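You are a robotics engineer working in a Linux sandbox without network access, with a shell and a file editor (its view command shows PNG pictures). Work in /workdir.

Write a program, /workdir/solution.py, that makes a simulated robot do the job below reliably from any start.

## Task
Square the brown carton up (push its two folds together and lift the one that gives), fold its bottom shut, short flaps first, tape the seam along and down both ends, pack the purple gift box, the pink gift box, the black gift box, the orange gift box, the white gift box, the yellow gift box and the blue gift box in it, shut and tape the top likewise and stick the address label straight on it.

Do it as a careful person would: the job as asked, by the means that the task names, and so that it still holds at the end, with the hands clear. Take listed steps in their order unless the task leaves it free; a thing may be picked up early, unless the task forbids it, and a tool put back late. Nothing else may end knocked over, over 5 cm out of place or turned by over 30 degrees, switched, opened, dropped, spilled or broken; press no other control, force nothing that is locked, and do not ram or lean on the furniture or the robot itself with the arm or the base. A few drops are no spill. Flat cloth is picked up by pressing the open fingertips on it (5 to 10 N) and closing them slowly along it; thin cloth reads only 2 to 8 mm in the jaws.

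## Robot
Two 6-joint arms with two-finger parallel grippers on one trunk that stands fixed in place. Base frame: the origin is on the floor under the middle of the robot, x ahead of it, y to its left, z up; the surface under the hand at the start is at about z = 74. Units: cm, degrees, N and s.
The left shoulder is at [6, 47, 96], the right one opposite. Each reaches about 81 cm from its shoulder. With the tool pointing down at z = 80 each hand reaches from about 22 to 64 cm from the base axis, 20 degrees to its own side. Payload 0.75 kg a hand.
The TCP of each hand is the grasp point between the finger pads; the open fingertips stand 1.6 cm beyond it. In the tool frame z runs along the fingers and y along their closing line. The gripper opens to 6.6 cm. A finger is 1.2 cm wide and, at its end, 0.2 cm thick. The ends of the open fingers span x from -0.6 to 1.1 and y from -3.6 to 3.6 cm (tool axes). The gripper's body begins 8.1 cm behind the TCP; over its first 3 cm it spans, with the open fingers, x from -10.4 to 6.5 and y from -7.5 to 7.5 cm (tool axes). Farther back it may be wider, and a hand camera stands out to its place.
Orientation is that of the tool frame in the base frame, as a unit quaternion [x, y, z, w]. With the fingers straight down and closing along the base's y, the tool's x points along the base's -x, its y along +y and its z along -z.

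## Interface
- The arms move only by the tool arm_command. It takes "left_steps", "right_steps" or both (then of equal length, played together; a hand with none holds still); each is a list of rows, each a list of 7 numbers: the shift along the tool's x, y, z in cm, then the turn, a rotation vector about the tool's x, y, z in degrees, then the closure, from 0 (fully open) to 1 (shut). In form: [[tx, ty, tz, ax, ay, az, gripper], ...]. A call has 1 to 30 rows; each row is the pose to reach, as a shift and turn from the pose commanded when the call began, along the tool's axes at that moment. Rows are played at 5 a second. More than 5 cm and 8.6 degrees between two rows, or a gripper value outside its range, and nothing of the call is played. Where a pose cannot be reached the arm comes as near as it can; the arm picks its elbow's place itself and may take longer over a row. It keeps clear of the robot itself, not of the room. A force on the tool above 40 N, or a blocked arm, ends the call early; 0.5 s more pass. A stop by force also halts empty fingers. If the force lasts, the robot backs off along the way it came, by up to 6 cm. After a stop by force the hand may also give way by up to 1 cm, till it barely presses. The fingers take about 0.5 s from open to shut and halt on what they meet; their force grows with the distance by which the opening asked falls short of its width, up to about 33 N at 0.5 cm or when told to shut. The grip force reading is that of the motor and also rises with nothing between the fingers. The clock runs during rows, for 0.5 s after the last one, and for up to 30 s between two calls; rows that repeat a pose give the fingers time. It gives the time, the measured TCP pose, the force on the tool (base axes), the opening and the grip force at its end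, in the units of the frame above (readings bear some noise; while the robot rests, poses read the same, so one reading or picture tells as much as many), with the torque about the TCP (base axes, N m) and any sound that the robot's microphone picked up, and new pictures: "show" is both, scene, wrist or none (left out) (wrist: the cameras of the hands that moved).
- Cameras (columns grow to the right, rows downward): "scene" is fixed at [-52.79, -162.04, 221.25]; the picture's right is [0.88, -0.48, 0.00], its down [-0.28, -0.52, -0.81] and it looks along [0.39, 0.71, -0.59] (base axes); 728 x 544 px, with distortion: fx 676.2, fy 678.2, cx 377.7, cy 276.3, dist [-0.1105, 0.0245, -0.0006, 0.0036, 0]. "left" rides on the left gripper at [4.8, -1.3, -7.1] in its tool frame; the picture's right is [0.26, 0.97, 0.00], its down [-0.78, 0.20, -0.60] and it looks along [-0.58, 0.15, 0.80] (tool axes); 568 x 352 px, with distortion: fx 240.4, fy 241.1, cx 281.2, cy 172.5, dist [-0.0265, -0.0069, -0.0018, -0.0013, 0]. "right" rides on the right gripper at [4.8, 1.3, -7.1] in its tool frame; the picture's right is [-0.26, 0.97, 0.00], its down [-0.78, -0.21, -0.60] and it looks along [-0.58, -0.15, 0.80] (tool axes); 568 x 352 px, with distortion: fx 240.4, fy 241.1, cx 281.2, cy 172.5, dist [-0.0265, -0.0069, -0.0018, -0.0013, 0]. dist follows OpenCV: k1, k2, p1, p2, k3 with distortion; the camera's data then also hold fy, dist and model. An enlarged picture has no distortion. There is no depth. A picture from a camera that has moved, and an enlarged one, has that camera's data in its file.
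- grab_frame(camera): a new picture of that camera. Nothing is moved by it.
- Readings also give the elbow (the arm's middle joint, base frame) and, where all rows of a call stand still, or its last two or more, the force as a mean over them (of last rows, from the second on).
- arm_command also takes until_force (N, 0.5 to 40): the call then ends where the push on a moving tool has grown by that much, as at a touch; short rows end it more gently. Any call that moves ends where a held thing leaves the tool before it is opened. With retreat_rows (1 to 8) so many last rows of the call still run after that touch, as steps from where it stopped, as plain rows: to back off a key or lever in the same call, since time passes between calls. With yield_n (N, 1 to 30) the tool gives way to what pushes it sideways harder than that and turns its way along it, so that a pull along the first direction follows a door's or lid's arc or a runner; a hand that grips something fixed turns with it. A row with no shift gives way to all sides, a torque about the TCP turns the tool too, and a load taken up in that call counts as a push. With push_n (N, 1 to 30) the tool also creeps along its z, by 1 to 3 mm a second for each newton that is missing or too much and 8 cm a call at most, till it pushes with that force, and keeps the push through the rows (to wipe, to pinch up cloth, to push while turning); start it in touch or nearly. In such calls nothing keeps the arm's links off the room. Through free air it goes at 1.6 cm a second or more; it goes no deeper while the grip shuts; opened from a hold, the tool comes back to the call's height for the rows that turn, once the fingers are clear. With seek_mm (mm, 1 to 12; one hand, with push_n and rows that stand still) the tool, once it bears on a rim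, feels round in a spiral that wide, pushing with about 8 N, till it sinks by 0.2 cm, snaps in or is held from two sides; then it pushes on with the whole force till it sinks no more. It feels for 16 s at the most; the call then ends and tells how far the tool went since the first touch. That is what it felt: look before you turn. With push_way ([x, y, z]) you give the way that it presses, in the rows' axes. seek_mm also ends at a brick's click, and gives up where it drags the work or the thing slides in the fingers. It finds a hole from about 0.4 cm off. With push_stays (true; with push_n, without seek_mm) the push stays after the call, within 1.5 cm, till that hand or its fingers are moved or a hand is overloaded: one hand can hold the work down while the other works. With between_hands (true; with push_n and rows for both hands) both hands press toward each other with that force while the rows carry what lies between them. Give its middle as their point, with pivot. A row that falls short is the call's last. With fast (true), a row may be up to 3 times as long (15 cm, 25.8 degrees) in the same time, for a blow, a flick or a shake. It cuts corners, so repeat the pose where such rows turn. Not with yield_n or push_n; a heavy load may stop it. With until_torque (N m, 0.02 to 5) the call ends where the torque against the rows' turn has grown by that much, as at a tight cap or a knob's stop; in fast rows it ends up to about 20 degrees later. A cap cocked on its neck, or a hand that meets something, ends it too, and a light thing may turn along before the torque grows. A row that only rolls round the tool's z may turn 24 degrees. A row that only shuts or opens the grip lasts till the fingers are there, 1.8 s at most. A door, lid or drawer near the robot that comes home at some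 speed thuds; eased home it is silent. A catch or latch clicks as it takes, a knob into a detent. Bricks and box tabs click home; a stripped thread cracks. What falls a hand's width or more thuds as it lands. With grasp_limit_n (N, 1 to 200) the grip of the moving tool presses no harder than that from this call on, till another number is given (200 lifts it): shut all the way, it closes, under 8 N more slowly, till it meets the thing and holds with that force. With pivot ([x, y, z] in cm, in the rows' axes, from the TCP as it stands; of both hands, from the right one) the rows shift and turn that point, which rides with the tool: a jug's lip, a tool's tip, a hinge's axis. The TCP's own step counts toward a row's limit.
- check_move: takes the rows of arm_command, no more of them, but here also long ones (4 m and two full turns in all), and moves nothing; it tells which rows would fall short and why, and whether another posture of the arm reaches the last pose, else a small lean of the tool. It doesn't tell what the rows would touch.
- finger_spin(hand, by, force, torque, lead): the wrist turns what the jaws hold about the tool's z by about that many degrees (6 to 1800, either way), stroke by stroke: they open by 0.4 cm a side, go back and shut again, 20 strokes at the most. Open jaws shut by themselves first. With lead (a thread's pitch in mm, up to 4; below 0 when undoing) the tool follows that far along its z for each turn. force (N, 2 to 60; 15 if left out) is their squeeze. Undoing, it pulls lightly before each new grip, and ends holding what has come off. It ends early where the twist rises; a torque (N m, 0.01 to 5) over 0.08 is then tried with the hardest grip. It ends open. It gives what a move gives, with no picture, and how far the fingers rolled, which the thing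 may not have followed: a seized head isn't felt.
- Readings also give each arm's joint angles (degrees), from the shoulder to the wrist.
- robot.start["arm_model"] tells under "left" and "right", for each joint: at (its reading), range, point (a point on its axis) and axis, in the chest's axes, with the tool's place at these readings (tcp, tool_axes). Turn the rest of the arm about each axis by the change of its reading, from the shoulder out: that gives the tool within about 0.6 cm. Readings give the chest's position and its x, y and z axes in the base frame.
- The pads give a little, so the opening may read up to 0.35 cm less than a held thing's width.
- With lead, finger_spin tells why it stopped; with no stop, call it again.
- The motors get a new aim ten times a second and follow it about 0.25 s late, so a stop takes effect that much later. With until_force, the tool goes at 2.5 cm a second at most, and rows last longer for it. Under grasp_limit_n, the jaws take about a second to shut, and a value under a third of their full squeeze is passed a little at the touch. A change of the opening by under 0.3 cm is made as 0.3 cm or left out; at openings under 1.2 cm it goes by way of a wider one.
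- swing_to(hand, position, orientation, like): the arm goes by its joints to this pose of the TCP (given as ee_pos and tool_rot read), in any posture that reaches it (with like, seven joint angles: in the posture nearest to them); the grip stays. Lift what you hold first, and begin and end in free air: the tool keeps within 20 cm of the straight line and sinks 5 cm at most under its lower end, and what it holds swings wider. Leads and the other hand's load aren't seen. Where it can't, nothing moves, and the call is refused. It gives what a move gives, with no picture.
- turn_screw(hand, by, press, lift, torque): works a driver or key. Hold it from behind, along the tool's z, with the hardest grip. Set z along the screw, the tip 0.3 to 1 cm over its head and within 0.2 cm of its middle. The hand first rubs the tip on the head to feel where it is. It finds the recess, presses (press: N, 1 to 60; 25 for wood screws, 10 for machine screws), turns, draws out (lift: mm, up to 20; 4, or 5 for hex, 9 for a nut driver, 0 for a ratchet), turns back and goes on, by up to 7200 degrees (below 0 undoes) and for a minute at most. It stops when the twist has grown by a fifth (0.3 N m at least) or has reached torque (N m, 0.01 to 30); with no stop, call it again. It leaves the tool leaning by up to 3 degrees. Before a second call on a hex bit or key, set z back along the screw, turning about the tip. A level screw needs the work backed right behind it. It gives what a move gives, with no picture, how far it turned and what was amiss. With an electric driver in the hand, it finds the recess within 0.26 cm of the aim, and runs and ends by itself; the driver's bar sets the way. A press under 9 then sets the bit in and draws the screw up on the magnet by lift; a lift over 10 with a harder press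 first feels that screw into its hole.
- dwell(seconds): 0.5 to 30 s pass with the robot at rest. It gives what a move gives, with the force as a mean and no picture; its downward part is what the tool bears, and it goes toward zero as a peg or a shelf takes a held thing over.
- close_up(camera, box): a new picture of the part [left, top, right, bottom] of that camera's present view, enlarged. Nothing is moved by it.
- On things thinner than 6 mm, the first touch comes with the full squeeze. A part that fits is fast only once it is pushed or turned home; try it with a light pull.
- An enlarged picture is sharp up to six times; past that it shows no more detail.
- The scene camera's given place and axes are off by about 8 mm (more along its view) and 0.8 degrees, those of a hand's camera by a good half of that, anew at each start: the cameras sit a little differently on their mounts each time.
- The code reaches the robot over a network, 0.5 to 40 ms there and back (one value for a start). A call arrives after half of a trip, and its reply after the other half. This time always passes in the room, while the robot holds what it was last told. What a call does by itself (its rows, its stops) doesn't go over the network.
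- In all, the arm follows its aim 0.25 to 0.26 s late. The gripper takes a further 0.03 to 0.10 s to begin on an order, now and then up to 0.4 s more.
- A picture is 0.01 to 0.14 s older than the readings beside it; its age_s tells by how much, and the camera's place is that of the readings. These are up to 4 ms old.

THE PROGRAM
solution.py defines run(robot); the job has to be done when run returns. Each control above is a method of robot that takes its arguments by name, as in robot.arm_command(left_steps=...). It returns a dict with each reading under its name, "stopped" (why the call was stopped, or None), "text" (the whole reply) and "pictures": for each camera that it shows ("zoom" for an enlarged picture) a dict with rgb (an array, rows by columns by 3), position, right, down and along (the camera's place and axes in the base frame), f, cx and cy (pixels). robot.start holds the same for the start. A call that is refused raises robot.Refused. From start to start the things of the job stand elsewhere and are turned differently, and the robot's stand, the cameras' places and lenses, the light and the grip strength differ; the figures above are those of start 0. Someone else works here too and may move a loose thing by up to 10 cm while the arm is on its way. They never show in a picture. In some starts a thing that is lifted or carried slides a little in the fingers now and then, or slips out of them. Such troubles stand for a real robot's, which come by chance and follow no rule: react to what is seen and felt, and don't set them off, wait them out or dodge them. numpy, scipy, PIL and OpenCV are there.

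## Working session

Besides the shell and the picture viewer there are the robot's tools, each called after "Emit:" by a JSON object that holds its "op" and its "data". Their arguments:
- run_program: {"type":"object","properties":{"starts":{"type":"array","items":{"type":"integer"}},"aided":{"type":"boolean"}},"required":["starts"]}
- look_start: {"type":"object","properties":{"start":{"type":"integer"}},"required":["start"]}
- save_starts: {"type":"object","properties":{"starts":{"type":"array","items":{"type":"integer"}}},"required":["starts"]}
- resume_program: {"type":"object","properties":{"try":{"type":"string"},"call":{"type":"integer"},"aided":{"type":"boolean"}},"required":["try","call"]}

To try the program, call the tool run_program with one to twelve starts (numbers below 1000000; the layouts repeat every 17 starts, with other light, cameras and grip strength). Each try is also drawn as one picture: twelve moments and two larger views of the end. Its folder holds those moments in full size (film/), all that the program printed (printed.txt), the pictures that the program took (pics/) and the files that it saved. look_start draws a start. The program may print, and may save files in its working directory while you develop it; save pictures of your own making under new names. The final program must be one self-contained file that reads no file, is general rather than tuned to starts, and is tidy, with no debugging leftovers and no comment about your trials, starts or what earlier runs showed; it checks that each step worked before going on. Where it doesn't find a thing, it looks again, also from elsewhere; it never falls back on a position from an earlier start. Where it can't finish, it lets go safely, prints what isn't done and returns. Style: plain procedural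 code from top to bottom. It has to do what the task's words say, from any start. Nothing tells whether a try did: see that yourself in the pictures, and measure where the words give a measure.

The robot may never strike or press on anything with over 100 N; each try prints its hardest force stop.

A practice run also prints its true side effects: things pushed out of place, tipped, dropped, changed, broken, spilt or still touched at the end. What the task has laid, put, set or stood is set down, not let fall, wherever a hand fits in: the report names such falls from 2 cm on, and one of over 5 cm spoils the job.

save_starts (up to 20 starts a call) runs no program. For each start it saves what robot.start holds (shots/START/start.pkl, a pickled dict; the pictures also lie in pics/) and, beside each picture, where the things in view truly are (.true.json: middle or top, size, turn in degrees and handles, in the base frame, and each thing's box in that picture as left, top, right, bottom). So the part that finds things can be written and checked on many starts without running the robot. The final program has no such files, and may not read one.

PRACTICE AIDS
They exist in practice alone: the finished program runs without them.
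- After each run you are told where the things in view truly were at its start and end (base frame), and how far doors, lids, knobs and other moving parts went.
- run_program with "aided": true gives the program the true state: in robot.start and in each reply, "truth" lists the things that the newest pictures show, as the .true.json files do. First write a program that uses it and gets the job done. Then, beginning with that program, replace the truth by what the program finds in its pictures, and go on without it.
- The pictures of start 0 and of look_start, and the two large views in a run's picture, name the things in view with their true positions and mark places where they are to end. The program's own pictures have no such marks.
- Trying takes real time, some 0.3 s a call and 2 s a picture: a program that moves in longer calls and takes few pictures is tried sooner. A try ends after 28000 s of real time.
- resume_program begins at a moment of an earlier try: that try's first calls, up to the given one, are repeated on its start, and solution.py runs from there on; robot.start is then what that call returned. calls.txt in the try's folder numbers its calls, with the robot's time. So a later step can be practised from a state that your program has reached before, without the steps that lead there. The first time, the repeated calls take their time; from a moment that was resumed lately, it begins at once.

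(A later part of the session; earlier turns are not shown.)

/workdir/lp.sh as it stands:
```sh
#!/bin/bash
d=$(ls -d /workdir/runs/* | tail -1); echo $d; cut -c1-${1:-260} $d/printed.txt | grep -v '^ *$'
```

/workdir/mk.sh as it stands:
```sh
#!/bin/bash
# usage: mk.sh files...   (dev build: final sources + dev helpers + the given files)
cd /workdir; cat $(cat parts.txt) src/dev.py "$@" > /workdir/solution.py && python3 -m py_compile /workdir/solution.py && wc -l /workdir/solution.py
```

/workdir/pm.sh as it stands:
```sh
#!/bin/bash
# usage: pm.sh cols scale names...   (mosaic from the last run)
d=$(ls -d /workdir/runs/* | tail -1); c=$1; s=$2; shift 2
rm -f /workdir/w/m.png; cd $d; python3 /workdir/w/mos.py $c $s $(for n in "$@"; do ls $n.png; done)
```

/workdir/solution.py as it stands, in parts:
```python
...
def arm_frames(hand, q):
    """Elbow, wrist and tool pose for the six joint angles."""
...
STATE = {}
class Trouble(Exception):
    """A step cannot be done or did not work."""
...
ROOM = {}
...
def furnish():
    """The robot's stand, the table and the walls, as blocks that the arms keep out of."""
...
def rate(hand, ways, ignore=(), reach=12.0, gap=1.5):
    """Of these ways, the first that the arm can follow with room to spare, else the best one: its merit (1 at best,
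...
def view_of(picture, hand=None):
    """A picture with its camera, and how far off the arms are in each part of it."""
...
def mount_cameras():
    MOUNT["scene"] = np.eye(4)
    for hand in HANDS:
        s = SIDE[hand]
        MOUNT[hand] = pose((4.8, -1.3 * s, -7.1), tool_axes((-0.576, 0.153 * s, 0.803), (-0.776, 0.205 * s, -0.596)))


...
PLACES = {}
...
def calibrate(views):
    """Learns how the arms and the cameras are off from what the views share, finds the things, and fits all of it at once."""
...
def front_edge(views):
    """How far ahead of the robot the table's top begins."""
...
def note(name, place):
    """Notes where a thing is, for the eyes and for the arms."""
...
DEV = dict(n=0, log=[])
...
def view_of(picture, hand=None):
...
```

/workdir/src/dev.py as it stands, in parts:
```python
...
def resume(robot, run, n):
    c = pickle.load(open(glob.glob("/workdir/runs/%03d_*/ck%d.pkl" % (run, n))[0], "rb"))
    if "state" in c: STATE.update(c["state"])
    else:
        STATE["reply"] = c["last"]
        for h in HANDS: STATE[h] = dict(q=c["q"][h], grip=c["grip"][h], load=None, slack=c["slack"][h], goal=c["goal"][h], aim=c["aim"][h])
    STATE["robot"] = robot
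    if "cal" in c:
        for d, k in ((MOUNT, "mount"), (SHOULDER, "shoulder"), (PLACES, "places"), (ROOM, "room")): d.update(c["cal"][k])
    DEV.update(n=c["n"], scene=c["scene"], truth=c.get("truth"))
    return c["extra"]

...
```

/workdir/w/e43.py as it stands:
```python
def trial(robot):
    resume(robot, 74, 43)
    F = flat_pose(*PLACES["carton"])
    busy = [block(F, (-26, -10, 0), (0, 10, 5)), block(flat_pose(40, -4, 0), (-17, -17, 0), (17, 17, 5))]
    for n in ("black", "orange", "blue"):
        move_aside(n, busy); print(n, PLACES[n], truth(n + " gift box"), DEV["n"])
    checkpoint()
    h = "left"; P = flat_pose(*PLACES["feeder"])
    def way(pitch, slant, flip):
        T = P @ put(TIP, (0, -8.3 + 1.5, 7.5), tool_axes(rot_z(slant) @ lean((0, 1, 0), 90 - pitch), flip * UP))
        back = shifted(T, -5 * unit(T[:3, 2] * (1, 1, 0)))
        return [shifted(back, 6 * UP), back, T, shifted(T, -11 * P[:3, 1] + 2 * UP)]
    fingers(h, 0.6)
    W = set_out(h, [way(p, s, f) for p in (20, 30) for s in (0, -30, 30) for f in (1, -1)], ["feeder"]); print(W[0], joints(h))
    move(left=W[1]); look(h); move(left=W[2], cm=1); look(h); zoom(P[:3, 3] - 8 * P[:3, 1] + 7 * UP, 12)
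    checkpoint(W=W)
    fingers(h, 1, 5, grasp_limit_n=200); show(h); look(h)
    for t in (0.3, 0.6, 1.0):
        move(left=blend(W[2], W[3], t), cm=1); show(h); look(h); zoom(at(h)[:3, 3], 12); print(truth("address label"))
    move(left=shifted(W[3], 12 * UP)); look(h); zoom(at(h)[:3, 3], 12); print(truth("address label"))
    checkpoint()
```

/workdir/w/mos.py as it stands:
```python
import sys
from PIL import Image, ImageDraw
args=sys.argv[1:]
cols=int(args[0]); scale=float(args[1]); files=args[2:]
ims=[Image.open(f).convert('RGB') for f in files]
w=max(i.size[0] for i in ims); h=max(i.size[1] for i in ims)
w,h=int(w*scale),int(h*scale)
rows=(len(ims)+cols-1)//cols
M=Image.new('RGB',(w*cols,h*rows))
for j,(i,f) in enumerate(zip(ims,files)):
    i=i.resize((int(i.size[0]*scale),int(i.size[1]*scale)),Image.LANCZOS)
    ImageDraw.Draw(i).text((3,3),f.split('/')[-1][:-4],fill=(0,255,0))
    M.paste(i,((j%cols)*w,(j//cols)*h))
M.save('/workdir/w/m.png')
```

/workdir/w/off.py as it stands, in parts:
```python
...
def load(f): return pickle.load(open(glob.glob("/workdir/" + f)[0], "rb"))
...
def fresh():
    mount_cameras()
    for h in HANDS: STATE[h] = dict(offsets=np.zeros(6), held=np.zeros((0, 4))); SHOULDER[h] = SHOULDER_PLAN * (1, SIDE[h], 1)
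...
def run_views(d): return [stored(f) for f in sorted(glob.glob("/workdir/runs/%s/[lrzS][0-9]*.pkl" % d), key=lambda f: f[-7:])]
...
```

```bash
cd /workdir; sed -i 's#glob.glob("/workdir/runs/%03d_\*/ck%d.pkl" % (run, n))\[0\]#"/workdir/runs/%03d_start%s/ck%d.pkl" % (run, DEV.get("start") or os.getcwd().split("start")[-1], n)#' src/dev.py; grep -n 'ck%d.pkl" % (run' src/dev.py | cut -c1-170; ./mk.sh w/e43.py
```

```text
89:    c = pickle.load(open("/workdir/runs/%03d_start%s/ck%d.pkl" % (run, DEV.get("start") or os.getcwd().split("start")[-1], n), "rb"))
1319 /workdir/solution.py
```

Emit:
{"op": "resume_program", "data": {"try": "074_start4", "call": 43, "aided": true}}

```text
start 4: the program ran to its end; ended at 91 s after 31 calls; force stops 0; side effects: none; picture: runs/076_start4/film.png
truly, at the start (base frame, cm): brown carton middle [49.7, 2.5, 74.2], turned -90.0 degrees; purple gift box middle [34.4, 19.1, 75.9], turned -100.0 degrees; brown carton inside top [45.2, 2.5, 82.8], turned -90.0 degrees; pink gift box middle [53.7, 35.1, 75.9], turned -176.0 degrees; black gift box middle [50.8, 21.8, 75.9], turned -122.0 degrees; orange gift box middle [42.2, 23.1, 75.9], turned -117.0 degrees; white gift box middle [42.0, -54.1, 75.9], turned 75.0 degrees; yellow gift box middle [56.1, -57.3, 75.9], turned -148.0 degrees; blue gift box middle [68.8, -55.2, 75.9], turned 67.0 degrees; address label middle [61.2, 26.0, 81.5], turned -90.0 degrees; brown carton back bottom flap middle [40.3, -14.5, 75.2], turned to 0.0 degrees (shut 90.0, open 0.0); brown carton back wall middle [49.7, -14.5, 75.2], turned to 178.0 degrees (shut 90.0, open 0.0); brown carton left bottom flap middle [40.7, 6.0, 74.9], turned to 0.0 degrees (shut 90.0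, open 0.0); brown carton front bottom flap middle [40.3, 2.5, 74.2], turned to 0.0 degrees (shut 90.0, open 0.0); brown carton left wall middle [49.7, 6.0, 74.9], turned to 2.0 degrees (shut 90.0, open 0.0); brown carton back top flap middle [59.1, -14.5, 75.2], turned to 0.0 degrees (shut 90.0, open 0.0)
truly, at the end (base frame, cm): brown carton middle [49.7, 2.5, 74.2], turned -90.0 degrees; purple gift box middle [34.4, 19.1, 75.9], turned -100.0 degrees; brown carton inside top [45.2, 2.5, 82.8], turned -90.0 degrees; pink gift box middle [53.7, 35.1, 75.9], turned -176.0 degrees; black gift box middle [42.0, 38.0, 75.9], turned 177.0 degrees; orange gift box middle [50.1, 48.0, 75.9], turned -179.0 degrees; white gift box middle [42.0, -54.1, 75.9], turned 75.0 degrees; yellow gift box middle [56.1, -57.3, 75.9], turned -148.0 degrees; blue gift box middle [68.8, -55.2, 75.9], turned 67.0 degrees; address label middle [61.2, 26.0, 81.5], turned -90.0 degrees; brown carton back bottom flap middle [40.3, -14.5, 75.2], turned to 0.0 degrees (shut 90.0, open 0.0); label feeder middle [63.8, 26.0, 77.7], turned -90.0 degrees; brown carton back wall middle [49.7, -14.5, 75.2], turned to 178.0 degrees (shut 90.0, open 0.0); brown carton back top flap middle [59.1, -14.5, 75.2], turned to 0.0 degrees (shut 90.0, open 0.0); red tape gun middle [50.5, -37.6, 76.9], turned 2.0 degrees; brown carton front bottom flap middle [40.3, 2.5, 74.2], turned to 0.0 degrees (shut 90.0, open 0.0)
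truly, parts that move: brown carton back bottom flap turns from 90 (shut) to 0 (open) degrees: 0 at the start, 0 to 0 on the way, 0 at the end; brown carton back wall turns from 90 (shut) to 0 (open) degrees: 178 at the start, 178 to 178 on the way, 178 at the end; brown carton left bottom flap turns from 90 (shut) to 0 (open) degrees: 0 at the start, 0 to 0 on the way, 0 at the end; brown carton front bottom flap turns from 90 (shut) to 0 (open) degrees: 0 at the start, 0 to 0 on the way, 0 at the end; brown carton left wall turns from 90 (shut) to 0 (open) degrees: 2 at the start, 2 to 2 on the way, 2 at the end; brown carton back top flap turns from 90 (shut) to 0 (open) degrees: 0 at the start, 0 to 0 on the way, 0 at the end; brown carton left top flap turns from 90 (shut) to 0 (open) degrees: 0 at the start, 0 to 0 on the way, 0 at the end; brown carton front top flap turns from 90 (shut) to 0 (open) degrees: 0 at the start, 0 to 0 on the way, 0 at the end
black [41.95 38.05 87.32] {'name': 'black gift box', 'centre': [42.0, 38.0, 75.9], 'size': [5.0, 5.0, 3.8], 'yaw': 177.0, 'tilt': 0, 'foot_top_z': [74.0, 77.8]} 58
orange [49.94 48.09  1.11] {'name': 'orange gift box', 'centre': [50.1, 48.0, 75.9], 'size': [5.0, 5.0, 3.8], 'yaw': -179.0, 'tilt': 0, 'foot_top_z': [74.0, 77.8]} 73
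TROUBLE 74 there is no room for the blue gift box
```

```bash
cd /workdir; sed -i 's/("black", "orange", "blue")/("black", "orange")/' w/e43.py; ./mk.sh w/e43.py
cat > w/dry.py <<'E'
"""Dry run of solution.py against an ideal robot: dry.py 'code' start..."""
import sys, os, pickle, glob, time, copy, numpy as np
sys.path.insert(0, "/workdir"); os.makedirs("/tmp/dry", exist_ok=True); os.chdir("/tmp/dry")
import solution as S
class R:
    class Refused(Exception): pass
    def __getattr__(s, name):
        def f(**k):
            r = dict(S.STATE["reply"]); r["stopped"] = None; return r
        return f
S.joints = lambda h: S.STATE[h]["q"]
S.opening = lambda h: 5.0 if S.STATE[h]["grip"] == 1 and S.STATE.get("gift") else 6.6 * (1 - S.STATE[h]["grip"])
S.angles = S.snap = S.dzoom = S.look = S.zoom = S.show = S.checkpoint = S.truth = lambda *a, **k: None
S.find_again = lambda *a, **k: 0.0
S.held_gift = lambda h, K: K
_take, _set = S.take_gift, S.set_gift
def take(*a, **k): S.STATE["gift"] = True; return _take(*a, **k)
def set_(*a, **k):
    r = _set(*a, **k); S.STATE["gift"] = False; return r
S.take_gift, S.set_gift = take, set_
_choose = S.choose
def choose(hand, ways, *a, **k):
    m, n, way, q = S.rate(hand, ways, *a, **k)
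    if m < S.DEV.get("tell", 0.5): print("   [%s %s merit %.2f #%s q %s]" % (sys._getframe(2).f_code.co_name, hand, m, n, None if q is None else q.round().astype(int)))
    if m < -0.3: raise S.Trouble("the %s hand cannot get there" % hand)
    return way, q
S.choose = choose
if os.path.exists("/workdir/w/dry_patch.py"): exec(open("/workdir/w/dry_patch.py").read(), S.__dict__)
def layout(s):
    c = pickle.load(open("/workdir/w/lay/%d.pkl" % s, "rb"))
    S.STATE.clear(); S.STATE["robot"] = R(); st = pickle.load(open("/workdir/shots/%d/start.pkl" % s, "rb")); S.STATE["reply"] = st
    for h in S.HANDS:
        q = np.delete(st[h + "_joint angles"], 2); T = S.arm_frames(h, q)[2]
        S.STATE[h] = dict(offsets=np.zeros(6), grip=0.0, load=None, held=np.zeros((0, 4)), slack=np.zeros(6), q=q, goal=T, aim=T)
    S.ROOM.clear(); S.PLACES.clear(); S.mount_cameras(); S.furnish(); S.STATE["edge"] = c["edge"]; S.DEV["n"] = 0
    S.STATE["scene"] = S.view_of.__globals__["_view_of"](st["pictures"]["scene"])
    for n, p in c["places"].items(): S.note(n, p)
starts = [int(a) for a in sys.argv[2:]] or sorted(int(f.split("/")[-1][:-4]) for f in glob.glob("/workdir/w/lay/*.pkl"))
for s in starts:
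    layout(s); t = time.process_time(); print("start", s, end=" ")
    try: exec(sys.argv[1], S.__dict__); print("ok", S.DEV["n"], "calls %.0fs" % (time.process_time() - t))
    except S.Trouble as e:
        import traceback; print("TROUBLE", e, [f.name for f in traceback.extract_tb(e.__traceback__)][2:])
E
mkdir -p w/lay; cat > w/mklay.py <<'E'
exec(open("/workdir/w/off.py").read())
for d in sys.argv[1:]:
    s=int(d.split("start")[1]); cks=sorted(glob.glob("/workdir/runs/%s/ck*.pkl"%d), key=lambda f:int(f.split("ck")[-1][:-4]))
    if cks: c=pickle.load(open(cks[0],"rb")); out=dict(places=c["cal"]["places"],edge=c["state"]["edge"])
    else:
        fresh(); furnish(); A=run_views(d); V=[v for v in A if v["file"][0]=="S"][1:2]+[v for v in A if v["file"][0]=="z"][:3]+[v for v in A if v["hand"]][:16]; STATE["scene"]=V[0]
        calibrate(V); out=dict(places=dict(PLACES),edge=front_edge(V))
    pickle.dump(out,open("/workdir/w/lay/%d.pkl"%(s%17),"wb")); print(s,out["edge"],{k:out["places"][k].round() for k in ("carton","gun","easel")})
E
python3 w/mklay.py 074_start{4,13,15} 073_start{0,9,12,16}
```

```text
1319 /workdir/solution.py
4 29.5 {'carton': array([ 50.,   3., -90.]), 'gun': array([ 51., -38.,   2.]), 'easel': array([ 74., -12.,   0.])}
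13 20.0 {'carton': array([ 35.,  13., -95.]), 'gun': array([ 40., -24.,  -6.]), 'easel': array([69.,  4.,  3.])}
15 25.0 {'carton': array([ 41.,  12., -63.]), 'gun': array([ 45., -31., -23.]), 'easel': array([70., -7.,  5.])}
0 16.0 {'carton': array([ 34.,   3., -77.]), 'gun': array([ 35., -34.,  -7.]), 'easel': array([60., -6., -3.])}
9 19.5 {'carton': array([ 31.,   3., -70.]), 'gun': array([ 41., -36.,   9.]), 'easel': array([ 66., -13.,   6.])}
12 16.0 {'carton': array([ 35.,   8., -90.]), 'gun': array([ 35., -33.,   2.]), 'easel': array([59., -7., -0.])}
16 23.0 {'carton': array([  42.,   14., -100.]), 'gun': array([ 38., -25.,  -1.]), 'easel': array([ 63.,  -2., -16.])}
```

Emit:
{"op": "resume_program", "data": {"try": "074_start4", "call": 43, "aided": true}}

```text
start 4: the program ran to its end; ended at 107 s after 51 calls; force stops 0; side effects: order label is still touched; picture: runs/077_start4/film.png
truly, at the start (base frame, cm): brown carton middle [49.7, 2.5, 74.2], turned -90.0 degrees; purple gift box middle [34.4, 19.1, 75.9], turned -100.0 degrees; brown carton inside top [45.2, 2.5, 82.8], turned -90.0 degrees; pink gift box middle [53.7, 35.1, 75.9], turned -176.0 degrees; black gift box middle [50.8, 21.8, 75.9], turned -122.0 degrees; orange gift box middle [42.2, 23.1, 75.9], turned -117.0 degrees; white gift box middle [42.0, -54.1, 75.9], turned 75.0 degrees; yellow gift box middle [56.1, -57.3, 75.9], turned -148.0 degrees; blue gift box middle [68.8, -55.2, 75.9], turned 67.0 degrees; address label middle [61.2, 26.0, 81.5], turned -90.0 degrees; brown carton back bottom flap middle [40.3, -14.5, 75.2], turned to 0.0 degrees (shut 90.0, open 0.0); brown carton back wall middle [49.7, -14.5, 75.2], turned to 178.0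 degrees (shut 90.0, open 0.0); brown carton left bottom flap middle [40.7, 6.0, 74.9], turned to 0.0 degrees (shut 90.0, open 0.0); brown carton front bottom flap middle [40.3, 2.5, 74.2], turned to 0.0 degrees (shut 90.0, open 0.0); brown carton left wall middle [49.7, 6.0, 74.9], turned to 2.0 degrees (shut 90.0, open 0.0); brown carton back top flap middle [59.1, -14.5, 75.2], turned to 0.0 degrees (shut 90.0, open 0.0)
truly, at the end (base frame, cm): brown carton middle [49.7, 2.5, 74.2], turned -90.0 degrees; purple gift box middle [34.4, 19.1, 75.9], turned -100.0 degrees; brown carton inside top [45.2, 2.5, 82.8], turned -90.0 degrees; pink gift box middle [53.7, 35.1, 75.9], turned -176.0 degrees; black gift box middle [42.0, 38.0, 75.9], turned 177.0 degrees; orange gift box middle [50.2, 48.0, 75.9], turned -179.0 degrees; white gift box middle [42.0, -54.1, 75.9], turned 75.0 degrees; yellow gift box middle [56.1, -57.3, 75.9], turned -148.0 degrees; blue gift box middle [68.8, -55.2, 75.9], turned 67.0 degrees; address label middle [49.5, 25.9, 92.9], turned -91.0 degrees; brown carton back bottom flap middle [40.3, -14.5, 75.2], turned to 0.0 degrees (shut 90.0, open 0.0); label feeder middle [63.8, 26.0, 77.7], turned -90.0 degrees; brown carton back wall middle [49.7, -14.5, 75.2], turned to 178.0 degrees (shut 90.0, open 0.0); brown carton left bottom flap middle [40.7, 6.0, 74.9], turned to 0.0 degrees (shut 90.0, open 0.0); brown carton left wall middle [49.7, 6.0, 74.9], turned to 2.0 degrees (shut 90.0, open 0.0); brown carton front bottom flap middle [40.3, 2.5, 74.2], turned to 0.0 degrees (shut 90.0, open 0.0)
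truly, parts that move: brown carton back bottom flap turns from 90 (shut) to 0 (open) degrees: 0 at the start, 0 to 0 on the way, 0 at the end; brown carton back wall turns from 90 (shut) to 0 (open) degrees: 178 at the start, 178 to 178 on the way, 178 at the end; brown carton left bottom flap turns from 90 (shut) to 0 (open) degrees: 0 at the start, 0 to 0 on the way, 0 at the end; brown carton front bottom flap turns from 90 (shut) to 0 (open) degrees: 0 at the start, 0 to 0 on the way, 0 at the end; brown carton left wall turns from 90 (shut) to 0 (open) degrees: 2 at the start, 2 to 2 on the way, 2 at the end; brown carton back top flap turns from 90 (shut) to 0 (open) degrees: 0 at the start, 0 to 0 on the way, 0 at the end; brown carton left top flap turns from 90 (shut) to 0 (open) degrees: 0 at the start, 0 to 0 on the way, 0 at the end; brown carton front top flap turns from 90 (shut) to 0 (open) degrees: 0 at the start, 0 to 0 on the way, 0 at the end
0.9  0. ] F [-16.   6.  13.] w 0.01 q [  34   39  113 -135   49   69]
83  l pos [52.2 25.9 82.5] lag [ 0.1  0.  -0.2] rot [0.2 0.2 0.1] F [ 4. -3. -6.] w 0.0 q [  37   36  119 -133   51   71]
{'name': 'address label', 'centre': [57.9, 26.0, 81.8], 'size': [7.6, 11.4, 0.0], 'yaw': -90.0, 'tilt': 10, 'foot_top_z': [81.1, 82.5]}
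86  l pos [49.  26.  83.1] lag [ 0.2  0.1 -0.1] rot [ 0.3 -0.1  0.1] F [ 5. -3. -6.] w 0.0 q [  40   33  125 -131   55   73]
{'name': 'address label', 'centre': [54.7, 26.1, 82.3], 'size': [7.6, 11.4, 0.0], 'yaw': -90.0, 'tilt': 4, 'foot_top_z': [81.4, 83.1]}
89  l pos [44.6 26.  83.9] lag [ 0.2  0.1 -0.1] rot [-0.1  0.1  0.2] F [ 4. -3. -5.] w 0.0 q [  46   29  133 -127   58   75]
{'name': 'address label', 'centre': [49.5, 26.1, 80.9], 'size': [7.6, 11.4, 0.0], 'yaw': -90.0, 'tilt': 36, 'foot_top_z': [77.9, 83.9]}
{'name': 'address label', 'centre': [49.5, 25.9, 92.9], 'size': [7.6, 11.4, 0.0], 'yaw': -91.0, 'tilt': 34, 'foot_top_z': [90.0, 95.9]}
CHECKPOINT 94
```

```bash
cd /workdir; ./lp.sh 200 | head -12; ls runs/077_start4/[lz]0[789]*.png | tr '\n' ' '; ./pm.sh 4 0.6 'l07[89]' 'l08[0-9]' 'l09[0-9]' 'z0[89][0-9]' 2>&1 | tail -1
```

```text
/workdir/runs/077_start4
black [41.9  38.07 87.17] {'name': 'black gift box', 'centre': [42.0, 38.0, 75.9], 'size': [5.0, 5.0, 3.8], 'yaw': 177.0, 'tilt': 0, 'foot_top_z': [74.0, 77.8]} 58
orange [49.96 48.06  0.85] {'name': 'orange gift box', 'centre': [50.2, 48.0, 75.9], 'size': [5.0, 5.0, 3.8], 'yaw': -179.0, 'tilt': 0, 'foot_top_z': [74.0, 77.8]} 73
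CHECKPOINT 73
[[-0.    0.34  0.94 50.45]
 [ 1.    0.    0.   25.9 ]
 [ 0.    0.94 -0.34 88.05]
 [ 0.    0.    0.    1.  ]] [  38.56   25.08  123.99 -127.14   47.78   64.14]
CHECKPOINT 80
81  l pos [55.6 25.9 82.6] lag [ 0.1 -0.   0.6] rot [ 0.1 -0.9  0. ] F [-16.   6.  13.] w 0.01 q [  34   39  113 -135   49   69]
83  l pos [52.2 25.9 82.5] lag [ 0.1  0.  -0.2] rot [0.2 0.2 0.1] F [ 4. -3. -6.] w 0.0 q [  37   36  119 -133   51   71]
{'name': 'address label', 'centre': [57.9, 26.0, 81.8], 'size': [7.6, 11.4, 0.0], 'yaw': -90.0, 'tilt': 10, 'foot_top_z': [81.1, 82.5]}
runs/077_start4/l073.png runs/077_start4/l077.png runs/077_start4/l079.png runs/077_start4/l082.png runs/077_start4/l084.png runs/077_start4/l087.png runs/077_start4/l090.png runs/077_start4/l093.png runs/077_start4/z080.png runs/077_start4/z085.png runs/077_start4/z088.png runs/077_start4/z091.png runs/077_start4/z094.png 
```

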